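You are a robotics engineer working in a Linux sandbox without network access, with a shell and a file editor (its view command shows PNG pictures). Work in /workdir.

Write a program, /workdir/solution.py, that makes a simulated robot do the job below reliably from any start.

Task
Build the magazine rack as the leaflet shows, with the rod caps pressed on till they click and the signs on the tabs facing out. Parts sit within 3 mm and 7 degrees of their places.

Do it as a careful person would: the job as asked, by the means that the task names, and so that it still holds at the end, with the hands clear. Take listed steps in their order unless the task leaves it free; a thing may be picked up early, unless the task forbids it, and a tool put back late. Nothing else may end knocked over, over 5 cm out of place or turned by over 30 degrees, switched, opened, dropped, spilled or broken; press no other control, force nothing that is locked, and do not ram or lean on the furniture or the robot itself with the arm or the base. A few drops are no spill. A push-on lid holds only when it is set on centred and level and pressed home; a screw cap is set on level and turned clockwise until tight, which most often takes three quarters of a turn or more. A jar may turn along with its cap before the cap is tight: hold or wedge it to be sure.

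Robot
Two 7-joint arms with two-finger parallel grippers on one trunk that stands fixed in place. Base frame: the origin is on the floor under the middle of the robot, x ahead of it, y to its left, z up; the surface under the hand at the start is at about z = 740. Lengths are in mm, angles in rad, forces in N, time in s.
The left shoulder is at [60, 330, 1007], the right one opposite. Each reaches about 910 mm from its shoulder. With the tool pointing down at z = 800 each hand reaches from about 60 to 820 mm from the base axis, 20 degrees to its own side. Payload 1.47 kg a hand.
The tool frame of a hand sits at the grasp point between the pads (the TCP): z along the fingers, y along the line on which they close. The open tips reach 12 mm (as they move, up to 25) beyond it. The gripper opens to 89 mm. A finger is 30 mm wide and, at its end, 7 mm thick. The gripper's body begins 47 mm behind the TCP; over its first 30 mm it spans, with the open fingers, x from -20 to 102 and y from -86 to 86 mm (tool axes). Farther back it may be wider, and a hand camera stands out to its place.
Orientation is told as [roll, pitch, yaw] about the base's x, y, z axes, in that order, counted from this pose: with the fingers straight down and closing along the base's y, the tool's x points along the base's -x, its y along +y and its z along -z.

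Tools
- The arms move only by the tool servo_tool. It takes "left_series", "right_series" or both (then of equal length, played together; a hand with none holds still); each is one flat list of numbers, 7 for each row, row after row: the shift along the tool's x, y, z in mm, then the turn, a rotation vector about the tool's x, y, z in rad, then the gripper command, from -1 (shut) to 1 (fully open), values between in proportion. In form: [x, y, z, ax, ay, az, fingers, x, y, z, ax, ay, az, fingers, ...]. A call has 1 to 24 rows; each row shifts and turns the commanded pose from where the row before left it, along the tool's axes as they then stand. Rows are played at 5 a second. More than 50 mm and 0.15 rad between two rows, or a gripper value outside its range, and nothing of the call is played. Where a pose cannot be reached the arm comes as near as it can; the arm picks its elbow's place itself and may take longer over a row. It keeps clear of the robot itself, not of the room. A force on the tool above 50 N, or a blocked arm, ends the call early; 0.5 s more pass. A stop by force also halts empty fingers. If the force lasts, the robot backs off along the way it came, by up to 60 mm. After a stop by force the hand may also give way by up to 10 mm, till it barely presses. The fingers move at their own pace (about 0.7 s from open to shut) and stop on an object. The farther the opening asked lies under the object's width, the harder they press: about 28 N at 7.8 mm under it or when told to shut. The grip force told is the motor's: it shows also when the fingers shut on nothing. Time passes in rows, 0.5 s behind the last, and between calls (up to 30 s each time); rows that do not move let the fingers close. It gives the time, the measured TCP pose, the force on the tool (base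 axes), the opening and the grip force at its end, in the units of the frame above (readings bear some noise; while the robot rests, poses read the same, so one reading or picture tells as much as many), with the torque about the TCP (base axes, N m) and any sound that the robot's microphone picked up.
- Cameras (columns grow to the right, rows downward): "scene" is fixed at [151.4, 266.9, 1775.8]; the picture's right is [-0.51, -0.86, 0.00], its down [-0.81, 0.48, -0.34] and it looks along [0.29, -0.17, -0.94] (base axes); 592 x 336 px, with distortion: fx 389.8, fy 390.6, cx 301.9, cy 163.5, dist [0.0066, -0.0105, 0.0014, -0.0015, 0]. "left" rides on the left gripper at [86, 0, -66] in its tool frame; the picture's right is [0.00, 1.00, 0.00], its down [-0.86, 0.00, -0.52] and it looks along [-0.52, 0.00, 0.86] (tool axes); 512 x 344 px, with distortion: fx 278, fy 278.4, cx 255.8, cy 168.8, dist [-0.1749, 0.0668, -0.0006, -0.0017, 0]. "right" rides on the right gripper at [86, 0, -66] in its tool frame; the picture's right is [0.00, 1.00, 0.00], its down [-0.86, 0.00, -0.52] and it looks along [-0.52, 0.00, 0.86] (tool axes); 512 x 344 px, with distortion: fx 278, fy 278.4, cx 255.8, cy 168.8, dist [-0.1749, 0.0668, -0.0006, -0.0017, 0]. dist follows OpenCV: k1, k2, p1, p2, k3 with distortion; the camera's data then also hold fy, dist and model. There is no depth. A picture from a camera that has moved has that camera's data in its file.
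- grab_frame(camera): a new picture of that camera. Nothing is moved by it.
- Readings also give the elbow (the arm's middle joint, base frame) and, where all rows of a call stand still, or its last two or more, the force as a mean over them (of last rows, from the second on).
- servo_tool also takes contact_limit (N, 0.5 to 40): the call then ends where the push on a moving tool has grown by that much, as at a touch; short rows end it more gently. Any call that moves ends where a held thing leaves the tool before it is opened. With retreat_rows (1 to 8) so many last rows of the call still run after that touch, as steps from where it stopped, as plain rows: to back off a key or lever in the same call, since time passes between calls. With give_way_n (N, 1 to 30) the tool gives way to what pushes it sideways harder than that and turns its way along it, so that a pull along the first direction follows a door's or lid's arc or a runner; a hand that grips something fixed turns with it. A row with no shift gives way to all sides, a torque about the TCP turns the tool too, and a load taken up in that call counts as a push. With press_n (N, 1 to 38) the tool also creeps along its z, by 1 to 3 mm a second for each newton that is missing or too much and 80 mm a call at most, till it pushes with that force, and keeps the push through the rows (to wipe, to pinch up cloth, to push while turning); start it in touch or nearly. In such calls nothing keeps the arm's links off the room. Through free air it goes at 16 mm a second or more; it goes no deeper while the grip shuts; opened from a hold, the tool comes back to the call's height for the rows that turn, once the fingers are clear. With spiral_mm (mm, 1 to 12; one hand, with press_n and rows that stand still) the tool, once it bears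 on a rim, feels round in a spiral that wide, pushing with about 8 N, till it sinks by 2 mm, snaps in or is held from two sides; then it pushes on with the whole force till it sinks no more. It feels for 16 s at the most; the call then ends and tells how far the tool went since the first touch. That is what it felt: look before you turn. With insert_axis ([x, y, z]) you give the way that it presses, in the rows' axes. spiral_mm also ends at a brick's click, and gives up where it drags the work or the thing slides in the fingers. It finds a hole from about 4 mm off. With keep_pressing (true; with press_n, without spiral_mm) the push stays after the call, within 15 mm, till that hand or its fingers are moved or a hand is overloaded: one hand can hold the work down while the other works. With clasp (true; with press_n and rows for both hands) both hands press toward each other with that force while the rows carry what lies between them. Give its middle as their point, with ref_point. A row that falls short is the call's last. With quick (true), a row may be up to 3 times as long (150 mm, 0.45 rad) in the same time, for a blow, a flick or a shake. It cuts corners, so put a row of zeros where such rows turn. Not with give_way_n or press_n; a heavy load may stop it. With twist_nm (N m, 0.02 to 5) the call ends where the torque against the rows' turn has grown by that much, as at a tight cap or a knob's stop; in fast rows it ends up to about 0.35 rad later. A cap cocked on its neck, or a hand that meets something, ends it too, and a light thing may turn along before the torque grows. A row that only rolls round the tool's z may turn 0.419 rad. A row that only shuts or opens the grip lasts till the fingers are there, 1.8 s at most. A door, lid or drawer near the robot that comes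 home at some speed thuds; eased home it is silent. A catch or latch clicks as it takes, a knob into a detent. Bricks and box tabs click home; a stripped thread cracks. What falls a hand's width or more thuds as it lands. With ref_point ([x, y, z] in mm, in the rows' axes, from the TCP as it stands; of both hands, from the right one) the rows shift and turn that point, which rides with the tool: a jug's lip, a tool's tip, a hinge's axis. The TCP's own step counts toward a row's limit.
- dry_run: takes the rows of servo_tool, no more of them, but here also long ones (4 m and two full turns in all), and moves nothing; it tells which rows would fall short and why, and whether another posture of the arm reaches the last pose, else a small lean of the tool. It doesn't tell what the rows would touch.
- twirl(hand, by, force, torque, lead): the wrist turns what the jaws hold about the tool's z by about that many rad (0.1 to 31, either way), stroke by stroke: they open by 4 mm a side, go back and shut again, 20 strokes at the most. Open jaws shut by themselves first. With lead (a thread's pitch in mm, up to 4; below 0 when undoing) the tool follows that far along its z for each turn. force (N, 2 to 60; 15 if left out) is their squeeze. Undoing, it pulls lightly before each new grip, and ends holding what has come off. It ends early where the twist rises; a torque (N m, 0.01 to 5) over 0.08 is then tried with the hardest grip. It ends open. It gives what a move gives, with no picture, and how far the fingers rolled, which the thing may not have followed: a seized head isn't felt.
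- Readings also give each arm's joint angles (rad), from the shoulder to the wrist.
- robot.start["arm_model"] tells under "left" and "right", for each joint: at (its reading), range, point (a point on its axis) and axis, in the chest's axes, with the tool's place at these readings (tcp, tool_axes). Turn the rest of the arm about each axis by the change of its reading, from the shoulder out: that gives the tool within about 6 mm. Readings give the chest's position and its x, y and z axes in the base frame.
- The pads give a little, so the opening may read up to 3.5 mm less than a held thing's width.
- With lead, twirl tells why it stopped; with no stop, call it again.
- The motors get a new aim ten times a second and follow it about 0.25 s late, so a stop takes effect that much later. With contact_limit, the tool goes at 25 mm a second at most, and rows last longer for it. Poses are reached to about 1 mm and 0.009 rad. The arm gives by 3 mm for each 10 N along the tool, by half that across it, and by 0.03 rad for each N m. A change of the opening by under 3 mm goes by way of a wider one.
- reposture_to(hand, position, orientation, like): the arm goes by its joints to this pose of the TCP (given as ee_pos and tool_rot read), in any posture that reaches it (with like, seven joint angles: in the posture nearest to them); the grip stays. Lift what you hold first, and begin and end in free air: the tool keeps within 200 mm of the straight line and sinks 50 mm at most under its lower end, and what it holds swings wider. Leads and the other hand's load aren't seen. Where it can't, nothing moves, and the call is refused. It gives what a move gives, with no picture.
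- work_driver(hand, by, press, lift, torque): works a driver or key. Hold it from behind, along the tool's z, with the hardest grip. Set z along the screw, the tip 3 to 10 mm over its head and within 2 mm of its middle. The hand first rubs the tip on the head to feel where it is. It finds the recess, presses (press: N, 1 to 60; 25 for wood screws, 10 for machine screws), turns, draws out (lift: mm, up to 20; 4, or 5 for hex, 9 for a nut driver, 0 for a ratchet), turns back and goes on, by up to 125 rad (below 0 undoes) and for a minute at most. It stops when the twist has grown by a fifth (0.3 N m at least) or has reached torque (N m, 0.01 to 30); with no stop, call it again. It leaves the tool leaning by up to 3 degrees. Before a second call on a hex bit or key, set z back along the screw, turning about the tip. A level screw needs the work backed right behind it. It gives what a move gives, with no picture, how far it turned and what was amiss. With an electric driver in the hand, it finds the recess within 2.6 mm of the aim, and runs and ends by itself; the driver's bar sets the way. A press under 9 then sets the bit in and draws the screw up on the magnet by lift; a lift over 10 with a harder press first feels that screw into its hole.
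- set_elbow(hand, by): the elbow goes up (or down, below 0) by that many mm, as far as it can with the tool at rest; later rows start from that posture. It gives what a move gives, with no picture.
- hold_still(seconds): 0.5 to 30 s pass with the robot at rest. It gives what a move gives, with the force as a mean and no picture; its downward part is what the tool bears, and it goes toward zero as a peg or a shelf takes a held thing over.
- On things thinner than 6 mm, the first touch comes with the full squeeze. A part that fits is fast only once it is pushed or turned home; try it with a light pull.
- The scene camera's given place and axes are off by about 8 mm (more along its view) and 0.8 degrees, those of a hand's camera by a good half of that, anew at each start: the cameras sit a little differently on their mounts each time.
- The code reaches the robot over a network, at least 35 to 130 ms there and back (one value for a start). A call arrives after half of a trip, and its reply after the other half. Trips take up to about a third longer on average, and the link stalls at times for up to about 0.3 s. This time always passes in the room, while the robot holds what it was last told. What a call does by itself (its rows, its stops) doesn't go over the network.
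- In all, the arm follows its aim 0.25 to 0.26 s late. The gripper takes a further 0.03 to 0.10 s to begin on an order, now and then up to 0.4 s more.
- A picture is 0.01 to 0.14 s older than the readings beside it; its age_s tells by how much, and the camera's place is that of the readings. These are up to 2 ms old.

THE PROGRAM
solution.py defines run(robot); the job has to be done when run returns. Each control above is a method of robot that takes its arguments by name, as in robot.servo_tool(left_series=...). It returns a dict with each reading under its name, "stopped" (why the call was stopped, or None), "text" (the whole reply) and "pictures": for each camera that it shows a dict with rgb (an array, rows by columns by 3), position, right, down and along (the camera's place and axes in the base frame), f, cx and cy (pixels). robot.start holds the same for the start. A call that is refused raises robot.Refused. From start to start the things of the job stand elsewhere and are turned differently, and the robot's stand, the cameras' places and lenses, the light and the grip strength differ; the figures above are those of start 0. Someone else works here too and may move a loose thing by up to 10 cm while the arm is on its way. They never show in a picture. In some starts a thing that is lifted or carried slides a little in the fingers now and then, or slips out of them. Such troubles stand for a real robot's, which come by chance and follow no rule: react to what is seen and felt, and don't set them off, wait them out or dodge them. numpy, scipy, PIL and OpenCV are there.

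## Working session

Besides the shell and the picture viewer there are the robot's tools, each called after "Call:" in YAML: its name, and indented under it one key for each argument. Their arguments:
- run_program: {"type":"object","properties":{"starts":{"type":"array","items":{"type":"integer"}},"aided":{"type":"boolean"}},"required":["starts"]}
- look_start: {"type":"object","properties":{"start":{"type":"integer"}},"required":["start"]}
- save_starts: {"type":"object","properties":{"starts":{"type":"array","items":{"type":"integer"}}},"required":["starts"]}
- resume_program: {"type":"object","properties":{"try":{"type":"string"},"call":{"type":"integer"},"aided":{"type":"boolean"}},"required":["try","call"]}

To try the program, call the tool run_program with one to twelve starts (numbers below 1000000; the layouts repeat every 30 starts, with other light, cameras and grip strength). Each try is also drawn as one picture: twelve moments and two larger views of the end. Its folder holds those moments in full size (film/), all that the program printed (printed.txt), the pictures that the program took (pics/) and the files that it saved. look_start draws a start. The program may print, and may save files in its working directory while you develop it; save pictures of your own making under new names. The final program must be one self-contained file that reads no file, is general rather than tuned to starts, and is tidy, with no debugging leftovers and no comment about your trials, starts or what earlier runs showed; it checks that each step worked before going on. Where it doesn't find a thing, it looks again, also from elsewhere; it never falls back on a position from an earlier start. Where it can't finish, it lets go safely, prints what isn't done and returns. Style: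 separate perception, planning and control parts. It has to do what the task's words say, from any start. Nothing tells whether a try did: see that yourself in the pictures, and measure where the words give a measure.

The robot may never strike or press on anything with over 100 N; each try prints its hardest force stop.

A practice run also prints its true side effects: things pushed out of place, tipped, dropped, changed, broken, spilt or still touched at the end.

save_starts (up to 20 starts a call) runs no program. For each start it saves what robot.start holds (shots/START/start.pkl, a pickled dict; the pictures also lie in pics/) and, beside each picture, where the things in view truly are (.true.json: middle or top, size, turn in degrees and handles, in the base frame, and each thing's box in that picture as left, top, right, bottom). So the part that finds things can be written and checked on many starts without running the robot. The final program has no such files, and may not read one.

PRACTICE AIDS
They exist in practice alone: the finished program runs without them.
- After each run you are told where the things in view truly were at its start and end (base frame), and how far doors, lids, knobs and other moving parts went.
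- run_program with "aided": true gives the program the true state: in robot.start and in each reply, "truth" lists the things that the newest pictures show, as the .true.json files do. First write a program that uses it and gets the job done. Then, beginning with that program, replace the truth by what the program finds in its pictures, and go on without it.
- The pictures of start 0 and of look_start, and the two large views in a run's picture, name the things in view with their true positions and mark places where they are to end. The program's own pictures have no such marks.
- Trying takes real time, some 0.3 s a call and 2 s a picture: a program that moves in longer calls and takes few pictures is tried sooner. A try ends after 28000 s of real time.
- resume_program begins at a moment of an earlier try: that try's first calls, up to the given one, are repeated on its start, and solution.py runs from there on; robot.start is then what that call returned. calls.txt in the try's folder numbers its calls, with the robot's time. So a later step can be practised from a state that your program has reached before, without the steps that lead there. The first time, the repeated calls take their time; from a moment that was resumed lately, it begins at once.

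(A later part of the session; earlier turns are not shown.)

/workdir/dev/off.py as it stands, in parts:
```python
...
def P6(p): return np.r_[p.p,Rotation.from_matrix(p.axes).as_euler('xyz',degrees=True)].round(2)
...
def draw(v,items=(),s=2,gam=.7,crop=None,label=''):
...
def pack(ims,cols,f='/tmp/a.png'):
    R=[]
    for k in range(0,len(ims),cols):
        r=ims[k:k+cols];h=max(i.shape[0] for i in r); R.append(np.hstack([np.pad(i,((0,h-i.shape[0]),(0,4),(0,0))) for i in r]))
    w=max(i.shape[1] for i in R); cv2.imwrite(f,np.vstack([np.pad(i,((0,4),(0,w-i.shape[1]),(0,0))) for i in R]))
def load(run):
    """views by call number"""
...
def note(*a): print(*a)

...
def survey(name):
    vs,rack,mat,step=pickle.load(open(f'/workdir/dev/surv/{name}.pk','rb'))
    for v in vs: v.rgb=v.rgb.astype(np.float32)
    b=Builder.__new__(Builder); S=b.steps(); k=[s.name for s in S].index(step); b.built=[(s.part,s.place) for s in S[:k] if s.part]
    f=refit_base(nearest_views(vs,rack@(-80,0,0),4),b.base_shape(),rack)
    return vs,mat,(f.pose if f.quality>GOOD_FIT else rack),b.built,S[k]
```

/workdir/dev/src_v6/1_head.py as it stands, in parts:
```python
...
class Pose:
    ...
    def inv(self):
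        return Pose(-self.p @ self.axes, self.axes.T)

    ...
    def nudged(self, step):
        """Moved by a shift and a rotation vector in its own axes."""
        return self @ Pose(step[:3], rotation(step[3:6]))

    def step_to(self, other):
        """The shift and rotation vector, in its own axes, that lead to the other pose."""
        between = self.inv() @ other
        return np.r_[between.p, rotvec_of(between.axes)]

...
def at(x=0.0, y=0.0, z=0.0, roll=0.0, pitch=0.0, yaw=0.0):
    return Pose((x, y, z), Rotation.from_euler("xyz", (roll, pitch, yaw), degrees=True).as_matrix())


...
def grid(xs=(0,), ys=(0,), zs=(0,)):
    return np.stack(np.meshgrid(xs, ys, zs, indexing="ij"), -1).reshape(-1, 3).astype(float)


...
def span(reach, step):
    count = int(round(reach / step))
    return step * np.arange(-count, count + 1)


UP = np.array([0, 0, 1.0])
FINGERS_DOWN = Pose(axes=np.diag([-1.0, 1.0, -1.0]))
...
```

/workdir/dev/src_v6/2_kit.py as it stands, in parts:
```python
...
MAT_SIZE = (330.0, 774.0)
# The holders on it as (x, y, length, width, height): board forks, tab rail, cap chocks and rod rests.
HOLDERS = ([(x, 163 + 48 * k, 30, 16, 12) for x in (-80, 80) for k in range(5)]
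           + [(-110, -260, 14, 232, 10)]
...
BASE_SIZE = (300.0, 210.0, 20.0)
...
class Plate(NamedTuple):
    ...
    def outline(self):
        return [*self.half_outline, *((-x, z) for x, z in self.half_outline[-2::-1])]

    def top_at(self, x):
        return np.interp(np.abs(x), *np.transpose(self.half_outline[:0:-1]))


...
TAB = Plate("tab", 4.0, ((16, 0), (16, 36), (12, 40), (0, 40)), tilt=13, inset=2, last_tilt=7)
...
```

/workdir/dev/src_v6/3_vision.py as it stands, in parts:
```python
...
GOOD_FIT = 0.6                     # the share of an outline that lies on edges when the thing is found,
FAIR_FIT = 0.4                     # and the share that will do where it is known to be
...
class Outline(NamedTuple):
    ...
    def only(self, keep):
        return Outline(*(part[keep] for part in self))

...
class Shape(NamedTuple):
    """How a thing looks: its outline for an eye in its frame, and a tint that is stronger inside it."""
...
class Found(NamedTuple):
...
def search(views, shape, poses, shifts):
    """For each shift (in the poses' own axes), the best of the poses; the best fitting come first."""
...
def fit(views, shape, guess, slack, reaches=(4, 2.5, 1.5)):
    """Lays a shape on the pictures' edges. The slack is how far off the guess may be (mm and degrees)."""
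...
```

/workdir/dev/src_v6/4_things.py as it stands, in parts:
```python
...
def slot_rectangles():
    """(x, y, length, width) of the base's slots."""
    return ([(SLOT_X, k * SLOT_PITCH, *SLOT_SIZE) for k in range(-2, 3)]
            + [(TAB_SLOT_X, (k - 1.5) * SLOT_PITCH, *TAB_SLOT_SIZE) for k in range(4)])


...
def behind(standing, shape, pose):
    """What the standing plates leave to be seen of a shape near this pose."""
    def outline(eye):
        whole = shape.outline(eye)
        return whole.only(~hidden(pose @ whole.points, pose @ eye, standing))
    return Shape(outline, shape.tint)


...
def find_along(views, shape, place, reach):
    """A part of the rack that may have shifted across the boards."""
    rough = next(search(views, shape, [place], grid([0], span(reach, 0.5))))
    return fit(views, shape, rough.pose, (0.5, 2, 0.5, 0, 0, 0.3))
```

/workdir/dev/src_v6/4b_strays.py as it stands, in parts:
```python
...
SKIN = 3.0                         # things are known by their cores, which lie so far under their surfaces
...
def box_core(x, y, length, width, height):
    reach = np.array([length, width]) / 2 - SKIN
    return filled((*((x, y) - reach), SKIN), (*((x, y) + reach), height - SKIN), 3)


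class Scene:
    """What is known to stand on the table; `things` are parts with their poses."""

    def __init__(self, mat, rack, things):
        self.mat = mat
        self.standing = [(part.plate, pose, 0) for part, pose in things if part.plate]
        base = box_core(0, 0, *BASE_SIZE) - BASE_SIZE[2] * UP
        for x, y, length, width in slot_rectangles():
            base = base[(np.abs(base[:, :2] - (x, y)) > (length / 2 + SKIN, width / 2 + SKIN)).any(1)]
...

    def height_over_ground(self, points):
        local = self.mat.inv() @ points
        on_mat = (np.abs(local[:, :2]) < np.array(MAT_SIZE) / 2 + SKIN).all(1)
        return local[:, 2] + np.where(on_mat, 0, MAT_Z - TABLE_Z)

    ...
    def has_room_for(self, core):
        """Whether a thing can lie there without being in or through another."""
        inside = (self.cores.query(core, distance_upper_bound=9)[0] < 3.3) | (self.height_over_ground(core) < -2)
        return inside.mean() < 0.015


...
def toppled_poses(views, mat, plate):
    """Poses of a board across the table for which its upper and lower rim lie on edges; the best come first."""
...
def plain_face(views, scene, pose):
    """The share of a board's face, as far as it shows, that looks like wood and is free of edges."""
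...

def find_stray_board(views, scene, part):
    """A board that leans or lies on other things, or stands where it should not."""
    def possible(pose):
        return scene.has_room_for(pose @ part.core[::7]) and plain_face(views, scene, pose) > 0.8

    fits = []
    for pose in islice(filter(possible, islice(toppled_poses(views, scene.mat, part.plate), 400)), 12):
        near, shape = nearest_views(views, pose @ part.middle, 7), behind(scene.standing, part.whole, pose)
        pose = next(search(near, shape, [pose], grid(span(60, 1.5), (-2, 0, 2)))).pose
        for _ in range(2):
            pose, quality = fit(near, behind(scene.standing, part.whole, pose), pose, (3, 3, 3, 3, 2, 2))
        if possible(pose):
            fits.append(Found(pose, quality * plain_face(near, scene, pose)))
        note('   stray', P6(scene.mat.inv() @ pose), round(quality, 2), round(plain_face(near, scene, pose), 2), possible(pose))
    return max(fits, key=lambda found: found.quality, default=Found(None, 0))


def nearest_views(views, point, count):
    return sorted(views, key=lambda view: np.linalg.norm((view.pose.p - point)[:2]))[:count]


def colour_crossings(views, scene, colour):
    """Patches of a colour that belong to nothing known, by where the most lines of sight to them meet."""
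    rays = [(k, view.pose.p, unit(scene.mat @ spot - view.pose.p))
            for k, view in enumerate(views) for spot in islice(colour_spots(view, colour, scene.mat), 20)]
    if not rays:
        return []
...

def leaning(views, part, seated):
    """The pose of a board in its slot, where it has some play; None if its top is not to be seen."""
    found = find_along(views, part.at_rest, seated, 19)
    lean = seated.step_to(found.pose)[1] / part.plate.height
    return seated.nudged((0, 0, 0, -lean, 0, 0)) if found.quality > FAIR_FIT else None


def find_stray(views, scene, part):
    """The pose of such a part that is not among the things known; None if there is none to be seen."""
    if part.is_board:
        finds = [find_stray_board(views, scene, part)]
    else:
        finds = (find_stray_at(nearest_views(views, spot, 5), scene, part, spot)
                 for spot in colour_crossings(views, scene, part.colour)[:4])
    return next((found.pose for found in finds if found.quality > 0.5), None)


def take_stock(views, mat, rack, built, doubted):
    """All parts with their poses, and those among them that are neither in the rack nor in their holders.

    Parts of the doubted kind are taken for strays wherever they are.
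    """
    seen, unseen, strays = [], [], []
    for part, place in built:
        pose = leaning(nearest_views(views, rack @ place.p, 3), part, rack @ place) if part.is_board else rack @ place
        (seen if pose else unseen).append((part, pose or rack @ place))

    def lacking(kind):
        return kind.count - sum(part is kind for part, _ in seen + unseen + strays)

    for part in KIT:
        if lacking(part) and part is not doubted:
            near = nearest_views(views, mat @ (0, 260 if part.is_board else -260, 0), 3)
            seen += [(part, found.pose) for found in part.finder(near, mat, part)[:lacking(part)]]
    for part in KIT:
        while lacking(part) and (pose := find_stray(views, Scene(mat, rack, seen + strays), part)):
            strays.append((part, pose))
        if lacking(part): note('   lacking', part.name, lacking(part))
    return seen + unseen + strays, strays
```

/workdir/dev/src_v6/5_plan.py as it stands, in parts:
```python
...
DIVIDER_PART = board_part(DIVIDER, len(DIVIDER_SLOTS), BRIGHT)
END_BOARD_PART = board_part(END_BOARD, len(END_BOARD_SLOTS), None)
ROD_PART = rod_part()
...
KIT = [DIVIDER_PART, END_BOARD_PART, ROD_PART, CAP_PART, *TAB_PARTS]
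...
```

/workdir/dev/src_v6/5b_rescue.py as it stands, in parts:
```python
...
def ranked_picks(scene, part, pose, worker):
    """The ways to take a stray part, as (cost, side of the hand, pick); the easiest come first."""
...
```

```bash
cd /workdir; cat > dev/ts.py <<'EOF'
# python3 dev/ts.py [-v] [-p] names : take_stock over cached surveys
exec(open('/workdir/dev/off.py').read())
from multiprocessing import Pool
VERB='-v' in sys.argv; PICKS='-p' in sys.argv
def one(name):
    global note
    out=[]; note=lambda *a: out.append(' '.join(map(str,a))) if VERB and 'cand' not in a[0] else 0
    vs,mat,rack,built,step=survey(name); t=time.time()
    things,strays=take_stock(vs,mat,rack,built,None)
    line=f'{name} {step.name} {time.time()-t:.0f}s lack {sum(p.count for p in KIT)-len(things)} '+' '.join(f'{k.name[:3]}{P6(mat.inv()@p).round().astype(int).tolist()}' for k,p in strays)
    if PICKS:
        for k,p in strays:
            t=time.time(); w='right' if k is ROD_PART or (k.plate is TAB and rack.p[1]>=135) else 'left'
            for c,side,pk in islice(ranked_picks(Scene(mat,rack,things),k,p,w),2):
                tl=p@pk.tool; line+=f"\n     {c:.1f} {side} grasp {P6(pk.grasp@FINGERS_DOWN).round()} open {pk.opening:.0f} axis {tl.axes[:,2]} at {(mat.inv()@tl.p).round()} {time.time()-t:.1f}s"
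    c=strays[0][1]@strays[0][0].middle if strays else rack.p
    v=nearest_views(vs,c,1)[0]
    return '\n'.join([line]+out),draw(v,[(k.whole,p) for k,p in strays],s=1,label=name)
names=[a for a in sys.argv[1:] if a[0]!='-']
names=[os.path.basename(f)[:-3] for n in names for f in sorted(glob.glob(f'dev/surv/{n}.pk'))]
R=Pool(2).map(one,names,1)
for t,_ in R: print(t)
pack([i for _,i in R],4)
EOF
time python3 dev/ts.py '032*'
```

```text
032_start0_160 divider 2 24s lack 1 
032_start0_208 divider 2 23s lack 1 
032_start0_78 divider 1 22s lack 0 div[17, 42, 16, 0, -2, 0]
032_start2_126 divider 2 3s lack 0 
032_start2_174 divider 2 24s lack 1 
032_start2_222 divider 2 38s lack 1 div[12, 152, 18, -25, 0, 0]
032_start2_266 divider 2 40s lack 1 div[22, 141, 2, -29, 0, 0]
032_start2_307 divider 2 38s lack 1 div[30, 141, 2, -30, 0, 0]
032_start2_346 divider 2 43s lack 1 div[44, 141, 2, -30, 0, 0]
032_start2_384 divider 2 24s lack 0 div[53, 141, 2, -30, 0, 0]
032_start2_422 divider 2 47s lack 1 div[62, 140, 2, -30, 0, 0]
032_start2_78 divider 1 25s lack 0 div[12, 42, 10, -4, 0, 0]
032_start3_126 divider 2 19s lack 0 div[0, 167, 18, 81, 0, 0]
032_start3_164 divider 2 20s lack 0 div[22, 171, 19, 87, 0, 1]
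032_start3_260 divider 3 23s lack 0 div[16, -43, 15, 0, -2, 0]
032_start3_78 divider 1 22s lack 0 div[12, 42, 10, 0, 0, 0]
032_start6_135 divider 1 24s lack 0 div[-3, 146, 11, -20, 5, -17]
032_start6_172 divider 1 22s lack 0 div[5, 174, 11, -7, -5, -10]
032_start6_280 divider 3 26s lack 1 
032_start6_323 divider 3 22s lack 1 
032_start6_366 divider 3 20s lack 1 
032_start6_409 divider 3 20s lack 1 
032_start6_452 divider 3 23s lack 1 
032_start6_71 divider 1 19s lack 0 div[3, 163, 13, -26, 0, 0]
real	5m7.788s
user	9m49.713s
sys	0m13.514s
```

View /tmp/a.png

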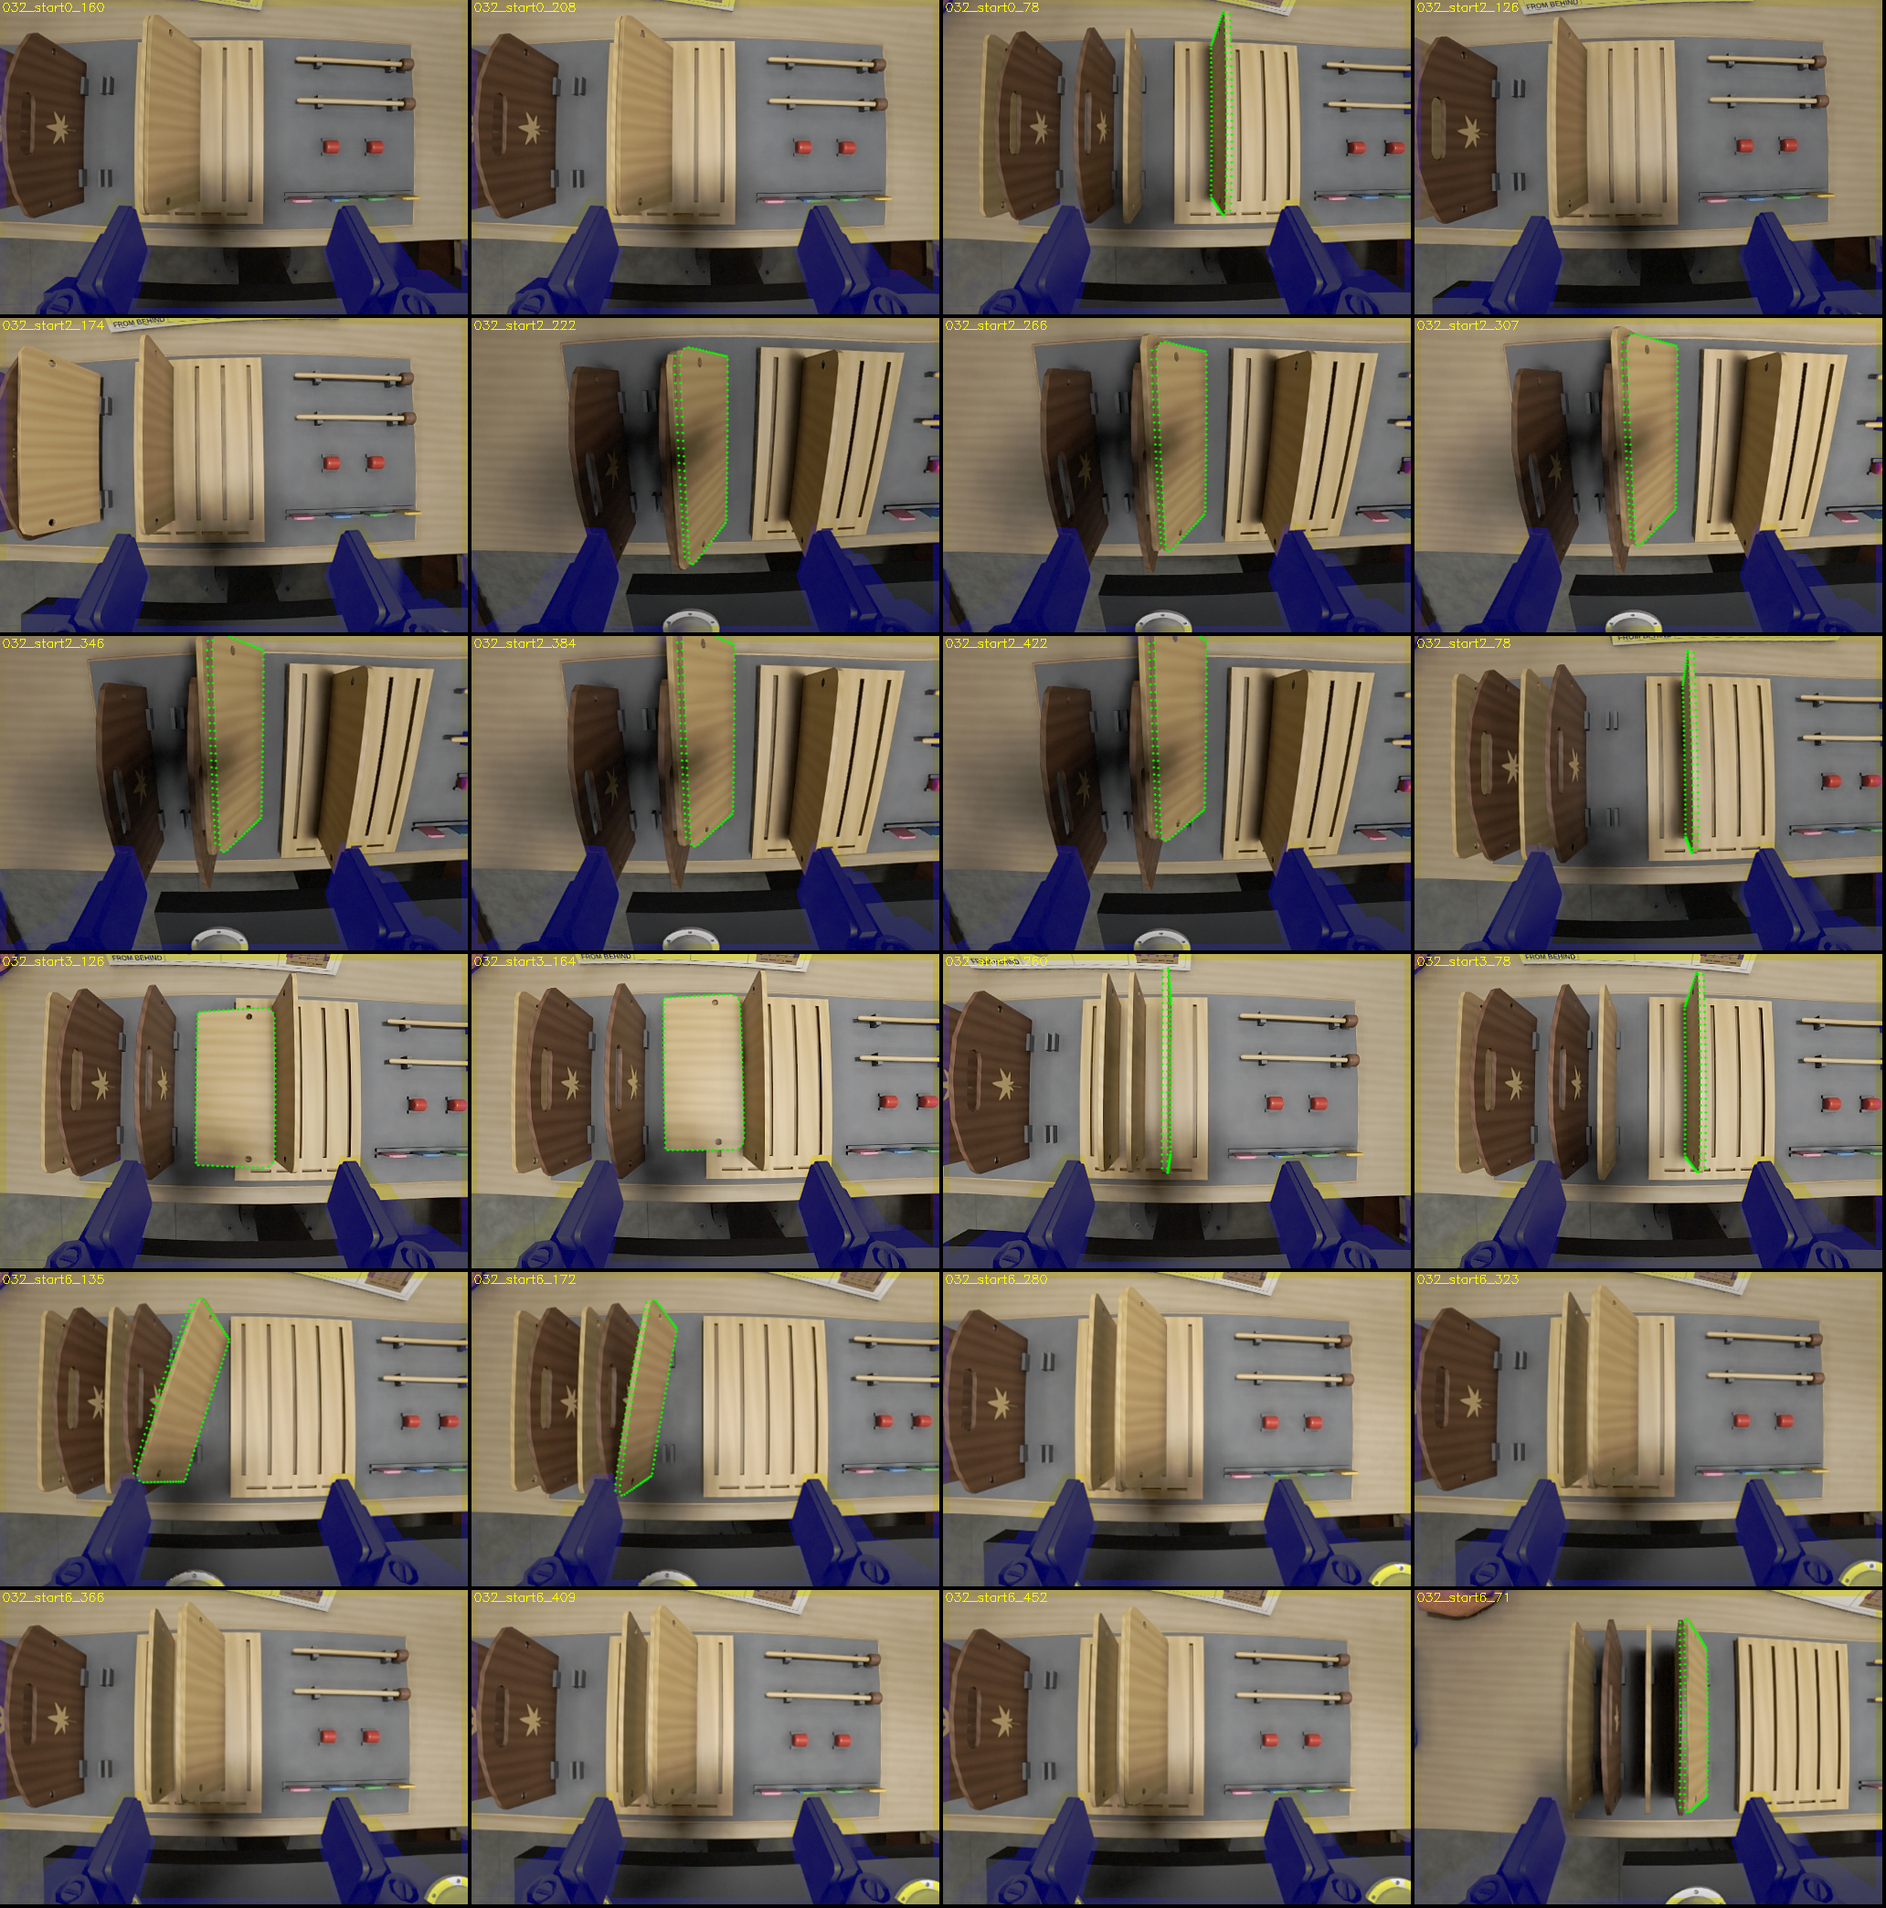

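```bash
cd /workdir; python3 - <<'EOF'
import re
f='src/4b_strays.py'; s=open(f).read()
a=s.index('class Scene:'); b=s.index('    def height_over_ground')
s=s[:a]+'''def giving_way(plate, pose, points):
    """The least turn about its lower edge (rad) by which a standing board makes room for another's core."""
    x, y, z = (pose.inv() @ points).T
    beside = (np.abs(x) < plate.length / 2 - SKIN) & (z > 0) & (z < plate.top_at(x) - SKIN)
    turns = [-side * np.min((side * y[beside] - plate.thickness + 1) / z[beside], initial=0) for side in (1, -1)]
    return min(turns, key=abs)


class Scene:
    """What is known to stand on the table; `things` are parts with their poses."""

    def __init__(self, mat, rack, things):
        self.mat = mat
        self.standing = [(part.plate, pose, 0) for part, pose in things if part.plate]
        self.boards = [(part.plate, pose) for part, pose in things if part.is_board]
        base = box_core(0, 0, *BASE_SIZE) - BASE_SIZE[2] * UP
        for x, y, length, width in slot_rectangles():
            base = base[(np.abs(base[:, :2] - (x, y)) > (length / 2 + SKIN, width / 2 + SKIN)).any(1)]
        fixed = [rack @ base, *(mat @ box_core(*holder) for holder in HOLDERS)]
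        self.firm = KDTree(np.concatenate(fixed + [pose @ part.core for part, pose in things if not part.is_board]))
        self.cores = KDTree(np.concatenate(fixed + [pose @ part.core for part, pose in things]))

'''+s[b:]
s=s.replace('''        """Whether a thing can lie there without being in or through another."""
        inside = (self.cores.query(core, distance_upper_bound=9)[0] < 3.3) | (self.height_over_ground(core) < -2)
        return inside.mean() < 0.015
''','''        """Whether a thing can lie there without being in or through another; boards may lean away from it."""
        inside = (self.firm.query(core, distance_upper_bound=9)[0] < 3.3) | (self.height_over_ground(core) < -2)
        return inside.mean() < 0.015 and all(abs(giving_way(*board, core)) < 0.2 for board in self.boards)
''')
a=s.index('def find_stray_board'); b=s.index('def nearest_views')
s=s[:a]+'''def find_stray_board(views, scene, part):
    """A board that leans or lies on other things, or stands where it should not.

    Many long edges run alike on the table, so its short ones tell it from a chance pair of those.
    """
    def possible(pose):
        return scene.has_room_for(pose @ part.core[::7]) and plain_face(views, scene, pose) > 0.8

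    def ends(eye):
        whole = part.whole.outline(eye)
        return whole.only(np.abs(whole.along[:, 2]) > 0.9)

    fits = []
    for pose in islice(filter(possible, islice(toppled_poses(views, scene.mat, part.plate), 400)), 30):
        near, shape = nearest_views(views, pose @ part.middle, 7), behind(scene.standing, Shape(ends), pose)
        pose = next(search(near, shape, [pose], grid(span(60, 1.5), (-2, 0, 2)))).pose
        for _ in range(2):
            pose, quality = fit(near, behind(scene.standing, part.whole, pose), pose, (3, 3, 3, 3, 2, 2))
        at_ends = fit(near, behind(scene.standing, Shape(ends), pose), pose, np.zeros(6), reaches=(1.5,)).quality
        if possible(pose):
            fits.append(Found(pose, (quality + at_ends) / 2 * plain_face(near, scene, pose) ** 2))
            note('   stray', P6(scene.mat.inv() @ pose).round(), round(quality, 2), round(at_ends, 2), round(plain_face(near, scene, pose), 2), round(fits[-1].quality, 2))
    return max(fits, key=lambda found: found.quality, default=Found(None, 0))


'''+s[b:]
a=s.index('\n\n\n\ndef leaning'); b=s.index('def find_stray(')
s=s[:a]+'''


def leaning(views, part, upright):
    """The pose of a board in a slot or a fork, where it has some play; None if its top is not to be seen."""
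    found = find_along(views, part.at_rest, upright, 19)
    lean = upright.step_to(found.pose)[1] / part.plate.height
    return upright.nudged((0, 0, 0, -lean, 0, 0)) if found.quality > FAIR_FIT else None


def in_fork(mat, part, top_over):
    """The pose of a board that leans in the nearest fork, from the place over which its top stands."""
    x, y, _ = mat.inv() @ top_over.p
    fork = min(FORKS, key=lambda fork: abs(fork - y))
    return mat @ at(x, fork, roll=np.degrees((fork - y) / part.plate.height))


'''+s[b:]
a=s.index('    for part in KIT:\n        if lacking(part) and part is not doubted')
s=s[:a]+'''    for part in KIT:
        if lacking(part) and part is not doubted:
            near = nearest_views(views, mat @ (0, 260 if part.is_board else -260, 0), 3)
            for pose, _ in part.finder(near, mat, part)[:lacking(part)]:
                seen.append((part, in_fork(mat, part, pose) if part.is_board else pose))
    for part in KIT:
        while lacking(part) and (pose := find_stray(views, Scene(mat, rack, seen + strays), part)):
            strays.append((part, pose))
            seen = [(kind, place.nudged((0, 0, 0, giving_way(kind.plate, place, pose @ part.core), 0, 0))
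                     if kind.is_board and part.is_board else place) for kind, place in seen]
        if lacking(part): note('   lacking', part.name, lacking(part))
    return seen + unseen + strays, strays


'''
open(f,'w').write(s)
f='src/2_kit.py'; s=open(f).read()
s=s.replace('''# The holders on it as (x, y, length, width, height): board forks, tab rail, cap chocks and rod rests.
HOLDERS = ([(x, 163 + 48 * k, 30, 16, 12) for x in (-80, 80) for k in range(5)]''','''FORKS = range(163, 356, 48)        # the y of the forks in which the kit holds its boards
# The holders on it as (x, y, length, width, height): board forks, tab rail, cap chocks and rod rests.
HOLDERS = ([(x, y, 30, 16, 12) for x in (-80, 80) for y in FORKS]''')
open(f,'w').write(s)
EOF
cat > /tmp/flt.py <<'EOF'
import sys
blk=[]
def flush():
    for l in sorted(blk,key=lambda l:-float(l.split()[-1]))[:4]: print(' '.join(l.split()))
    blk.clear()
for l in sys.stdin:
    l=l.rstrip()
    if l.startswith('   stray'): blk.append(l)
    else: flush(); print(l)
flush()
EOF
time python3 dev/ts.py -v 032_start0_160 032_start2_{174,126,266} 032_start6_{280,172} 031_start1_74 031_start10_157 | python3 /tmp/flt.py
```

```text
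032_start0_160 divider 2 25s lack 0 div[12, -1, 20, -22, 0, 0]
stray [ 12. -1. 20. -22. -0. -0.] 0.92 0.86 1.0 0.89
stray [ 10. -29. 40. -40. 1. -0.] 0.4 0.26 0.95 0.3
stray [ 14. -15. 30. -34. 0. -0.] 0.34 0.26 0.95 0.27
stray [ 9. -43. 19. -32. -0. 0.] 0.37 0.2 0.93 0.25
032_start2_174 divider 2 28s lack 0 div[8, 171, 17, -22, 0, 0]
stray [ 8. 171. 17. -22. 0. -0.] 0.83 0.61 1.0 0.72
stray [ 12. -1. 19. -24. 0. -0.] 0.7 0.19 0.91 0.37
stray [ 9. 186. 13. -13. -0. -0.] 0.34 0.34 1.0 0.34
stray [ 9. 192. 12. -10. -0. -0.] 0.38 0.28 1.0 0.33
032_start2_126 divider 2 3s lack 0
032_start2_266 divider 2 47s lack 1 div[22, 141, 2, -29, 0, 0]
stray [ 22. 141. 2. -29. 0. 0.] 0.88 0.88 1.0 0.88
stray [ 22. 141. 2. -29. 0. 0.] 0.88 0.88 1.0 0.88
stray [ 21. 144. 17. -36. 1. 1.] 0.41 0.41 0.94 0.37
stray [ 12. -1. 20. -24. 0. -0.] 0.69 0.17 0.91 0.35
   lacking divider 1
032_start6_280 divider 3 26s lack 0 div[17, -43, 20, -23, 0, 0]
stray [ 17. -43. 20. -23. 0. -0.] 0.77 0.47 1.0 0.62
stray [ 17. -43. 20. -23. -1. -0.] 0.72 0.44 1.0 0.58
stray [ 17. -43. 20. -23. -1. -0.] 0.72 0.45 1.0 0.58
stray [ 16. -82. 45. -45. -0. 0.] 0.44 0.21 0.89 0.26
032_start6_172 divider 1 24s lack 0 div[5, 174, 11, -7, -5, -10]
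stray [ 5. 174. 11. -7. -5. -10.] 0.91 0.94 1.0 0.92
stray [ 4. 174. 11. -10. -5. -10.] 0.66 0.55 0.98 0.59
stray [ -2. 346. 43. 10. -0. 2.] 0.17 0.16 0.88 0.13
stray [-26. 451. 46. 51. 1. -2.] 0.12 0.05 0.82 0.06
031_start1_74 divider 2 21s lack 0 div[12, 0, 10, 4, 0, 0]
stray [12. 0. 10. 4. -0. -0.] 0.7 0.82 0.99 0.74
stray [12. 0. 10. 4. -0. -0.] 0.7 0.82 0.99 0.74
stray [ 11. 2. 15. -18. 0. 0.] 0.64 0.19 0.85 0.3
stray [ 12. -43. 17. -19. 0. -0.] 0.4 0.31 0.88 0.28
031_start10_157 end board 2 19s lack 1
stray [18. 84. 19. 5. -1. 1.] 0.49 0.29 0.91 0.32
stray [ 17. 387. 1. 10. -0. -0.] 0.38 0.24 1.0 0.31
stray [ 14. 388. -0. -3. -0. -0.] 0.37 0.2 1.0 0.29
stray [ 30. 388. 0. 4. -0. -0.] 0.29 0.13 1.0 0.21
   lacking end board 1
real	1m37.577s
user	3m6.335s
sys	0m4.660s
```

```bash
cd /workdir; python3 - <<'EOF'
f='src/4b_strays.py'; s=open(f).read()
a=s.index('def leaning'); b=s.index('def find_stray(')
s=s[:a]+'''def leaning(views, part, upright):
    """A board in a slot or a fork, where it has some play, by its top."""
    found = find_along(nearest_views(views, upright.p, 3), part.at_rest, upright, 19)
    lean = upright.step_to(found.pose)[1] / part.plate.height
    return Found(upright.nudged((0, 0, 0, -lean, 0, 0)), found.quality)


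def boards_in_forks(views, mat):
    for fork in FORKS:
        for part in (END_BOARD_PART, DIVIDER_PART):
            pose, quality = leaning(views, part, mat @ at(y=fork))
            note('   fork', fork, part.name, P6(pose)[3], round(quality, 2))
            if quality > GOOD_FIT:
                yield part, pose
                break


'''+s[b:]
a=s.index('    seen, unseen, strays = [], [], []'); b=s.index('    for part in KIT:\n        while lacking')
s=s[:a]+'''    seen, unseen, strays = [], [], []
    for part, place in built:
        pose, quality = leaning(views, part, rack @ place) if part.is_board else (rack @ place, 1)
        (seen if quality > FAIR_FIT else unseen).append((part, pose if quality > FAIR_FIT else rack @ place))

    def lacking(kind):
        return kind.count - sum(part is kind for part, _ in seen + unseen + strays)

    for part, pose in boards_in_forks(views, mat):
        if lacking(part) and part is not doubted:
            seen.append((part, pose))
    for part in KIT:
        if lacking(part) and part is not doubted and not part.is_board:
            finds = part.finder(nearest_views(views, mat @ (0, -260, 0), 3), mat, part)
            seen += [(part, found.pose) for found in finds[:lacking(part)]]
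'''+s[b:]
open(f,'w').write(s)
EOF
cat > /tmp/t3.py <<'EOF'
exec(open('/workdir/dev/off.py').read())
note=lambda *a:0
for f in sorted(glob.glob('dev/surv/*.pk')):
    n=os.path.basename(f)[:-3]
    if any(k in n for k in ('_208','_307','_346','_384','_323','_366','_409','_452')): continue
    vs,mat,rack,built,step=survey(n)
    print(n,step.name[::4],' | '.join(' '.join(f'{F.quality:.2f}/{P6(F.pose)[3]:.0f}' for F in [leaning(vs,p,mat@at(y=k)) for p in (END_BOARD_PART,DIVIDER_PART)]) for k in FORKS),'||',*[f'{leaning(vs,p,rack@q).quality:.2f}' for p,q in built])
EOF
python3 /tmp/t3.py
```

```text
031_start0_50 dd1 0.37/-3 0.87/-4 | 0.92/0 0.23/-1 | 0.13/-1 0.17/-3 | 0.88/0 0.31/-0 | 0.21/-2 0.97/0 ||
031_start10_157 ebd 0.22/-2 0.24/4 | 0.09/7 0.19/6 | 0.11/3 0.15/-5 | 0.18/-1 0.15/1 | 0.13/1 0.21/-3 || 0.89 0.94 0.88 0.89
031_start1_74 dd2 0.19/1 0.17/3 | 0.92/0 0.29/-1 | 0.19/-2 0.19/-3 | 0.81/0 0.35/-0 | 0.24/-2 0.95/-0 || 0.83
031_start2_158 ebd 0.18/-5 0.20/3 | 0.12/-3 0.20/6 | 0.11/3 0.20/-7 | 0.14/-1 0.16/-10 | 0.16/-0 0.07/-2 || 0.30 0.95 0.91 0.92
031_start3_126 ebd 0.16/-5 0.21/-2 | 0.10/0 0.18/-9 | 0.12/-0 0.14/-7 | 0.84/0 0.38/-0 | 0.14/2 0.15/9 || 0.94 0.95 0.88
031_start4_43 dd1 0.32/2 0.95/0 | 0.94/0 0.26/-1 | 0.31/-4 0.93/-0 | 0.87/0 0.36/-1 | 0.24/-2 0.97/0 ||
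031_start6_74 dd2 0.23/2 0.07/-1 | 0.87/0 0.32/-1 | 0.30/-4 0.50/-4 | 0.82/0 0.33/-0 | 0.10/5 0.12/10 || 0.74
031_start7_72 dd2 0.22/-3 0.29/4 | 0.87/0 0.25/-1 | 0.09/-0 0.14/-3 | 0.81/0 0.32/-0 | 0.20/-2 0.97/0 || 0.73
032_start0_160 dd2 0.15/7 0.19/9 | 0.89/-0 0.29/-6 | 0.22/3 0.08/4 | 0.95/-0 0.23/-2 | 0.37/0 0.99/-0 || 0.93
032_start0_78 dd1 0.39/-1 0.99/-0 | 0.90/-0 0.28/2 | 0.13/-0 0.08/5 | 0.95/-0 0.25/-2 | 0.38/0 0.99/-0 ||
032_start2_126 dd2 0.22/-0 0.23/9 | 0.93/0 0.24/2 | 0.38/-0 0.97/-0 | 0.98/0 0.28/-2 | 0.38/0 0.98/0 || 0.78
032_start2_174 dd2 0.23/7 0.18/9 | 0.72/-3 0.37/-2 | 0.13/1 0.09/1 | 0.95/0 0.27/-2 | 0.35/1 0.99/0 || 0.75
032_start2_222 dd2 0.15/0 0.28/10 | 0.70/-3 0.35/-1 | 0.12/1 0.10/1 | 0.96/0 0.25/-2 | 0.17/4 0.12/2 || 0.73
032_start2_266 dd2 0.23/1 0.26/4 | 0.66/-3 0.60/-0 | 0.17/1 0.10/1 | 0.97/0 0.28/-2 | 0.17/5 0.10/3 || 0.72
032_start2_422 dd2 0.15/2 0.19/9 | 0.72/-3 0.48/-0 | 0.14/1 0.09/1 | 0.98/0 0.26/-2 | 0.17/5 0.07/2 || 0.73
032_start2_78 dd1 0.23/-0 0.22/9 | 0.91/0 0.30/-6 | 0.39/0 0.97/0 | 0.96/0 0.26/-2 | 0.38/1 0.98/0 ||
032_start3_126 dd2 0.20/-4 0.07/-3 | 0.89/0 0.31/3 | 0.19/3 0.06/4 | 0.97/0 0.28/-2 | 0.35/0 1.00/0 || 0.85
032_start3_164 dd2 0.19/-3 0.14/-5 | 0.90/0 0.28/3 | 0.13/0 0.11/-9 | 0.95/0 0.28/-2 | 0.35/0 1.00/0 || 0.82
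032_start3_260 dd3 0.17/-1 0.28/9 | 0.93/0 0.31/-6 | 0.21/3 0.11/-9 | 0.97/0 0.27/-2 | 0.19/4 0.16/2 || 0.86 0.91
032_start3_78 dd1 0.35/-1 0.99/0 | 0.96/0 0.27/3 | 0.17/2 0.06/5 | 0.97/0 0.27/-2 | 0.36/0 1.00/0 ||
032_start6_135 dd1 0.17/7 0.15/4 | 0.75/-3 0.39/-2 | 0.39/-0 0.93/-0 | 0.96/-0 0.24/-2 | 0.38/1 0.99/0 ||
032_start6_172 dd1 0.19/7 0.20/9 | 0.73/-3 0.37/-2 | 0.41/-0 0.92/-0 | 0.96/-0 0.27/-2 | 0.42/0 1.00/-0 ||
032_start6_280 dd3 0.19/7 0.22/9 | 0.89/0 0.25/2 | 0.19/3 0.06/-7 | 0.97/-0 0.28/-2 | 0.23/4 0.17/2 || 0.93 0.93
032_start6_71 dd1 0.23/7 0.24/8 | 0.71/-3 0.44/2 | 0.40/-0 0.92/-0 | 0.96/-0 0.29/-2 | 0.38/0 0.98/-0 ||
```

```bash
cd /workdir; python3 - <<'EOF'
import json,glob,numpy as np
seen=set()
for s in range(30):
    fs=glob.glob(f'shots/{s}/**/*scene*.true.json',recursive=True)
    if not fs: continue
    T=json.load(open(fs[0])); T=T if isinstance(T,list) else T.get('things',T)
    if s==0: print([t.get('name') for t in T]); 
    B=[t for t in T if 'base' in t['name']][0]; 
    L=[t for t in T if 'leaflet' in t['name'] or 'sheet' in t['name'] or 'card' in t['name']]
    if s==0: print(L)
    o=[(t['name'][:8],(np.array(t['centre'])-B['centre'])[:2].round().astype(int).tolist(),t['size'],round(t.get('yaw',0))) for t in T if not any(k in t['name'] for k in ('base','divider','board','rod','cap','tab'))]
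    if s<30: print(s,str(o).replace(' ','')[:200])
EOF
```

```text
['end board', 'divider', 'divider', 'divider', 'end board', 'tie rod', 'tie rod', 'season tab', 'season tab', 'season tab', 'season tab', 'rod cap', 'rod cap', 'rack base', 'rack project board', 'rack leaflet']
[{'name': 'rack leaflet', 'centre': [815.0, 245.0, 873.0], 'size': [420.0, 193.0, 265.0], 'yaw': -100.0, 'tilt': 0, 'foot_top_z': [740.0, 1005.0], 'box': [73, -3, 274, 146]}]
0 [('racklea',[350,85],[420.0,193.0,265.0],-100)]
1 [('racklea',[347,117],[420.0,193.0,265.0],-101)]
2 [('racklea',[327,-42],[420.0,193.0,265.0],-87)]
3 [('racklea',[319,127],[420.0,193.0,265.0],-93)]
4 []
5 []
6 [('racklea',[342,-47],[420.0,193.0,265.0],-101)]
7 [('racklea',[329,87],[420.0,193.0,265.0],-90)]
8 []
9 []
10 []
11 []
12 [('racklea',[355,-24],[420.0,193.0,265.0],-97)]
13 [('racklea',[317,-29],[420.0,193.0,265.0],-94)]
14 [('racklea',[363,18],[420.0,193.0,265.0],-108)]
15 [('racklea',[355,92],[420.0,193.0,265.0],-106)]
16 [('racklea',[367,38],[420.0,193.0,265.0],-81)]
17 [('racklea',[346,-25],[420.0,193.0,265.0],-103)]
18 [('racklea',[343,61],[420.0,193.0,265.0],-78)]
19 []
20 []
21 [('racklea',[362,-28],[420.0,193.0,265.0],-72)]
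22 [('racklea',[322,94],[420.0,193.0,265.0],-87)]
23 [('racklea',[322,10],[420.0,193.0,265.0],-99)]
24 [('racklea',[322,62],[420.0,193.0,265.0],-88)]
25 [('racklea',[345,0],[420.0,193.0,265.0],-90)]
26 []
27 []
28 [('racklea',[360,42],[420.0,193.0,265.0],-74)]
29 []
```

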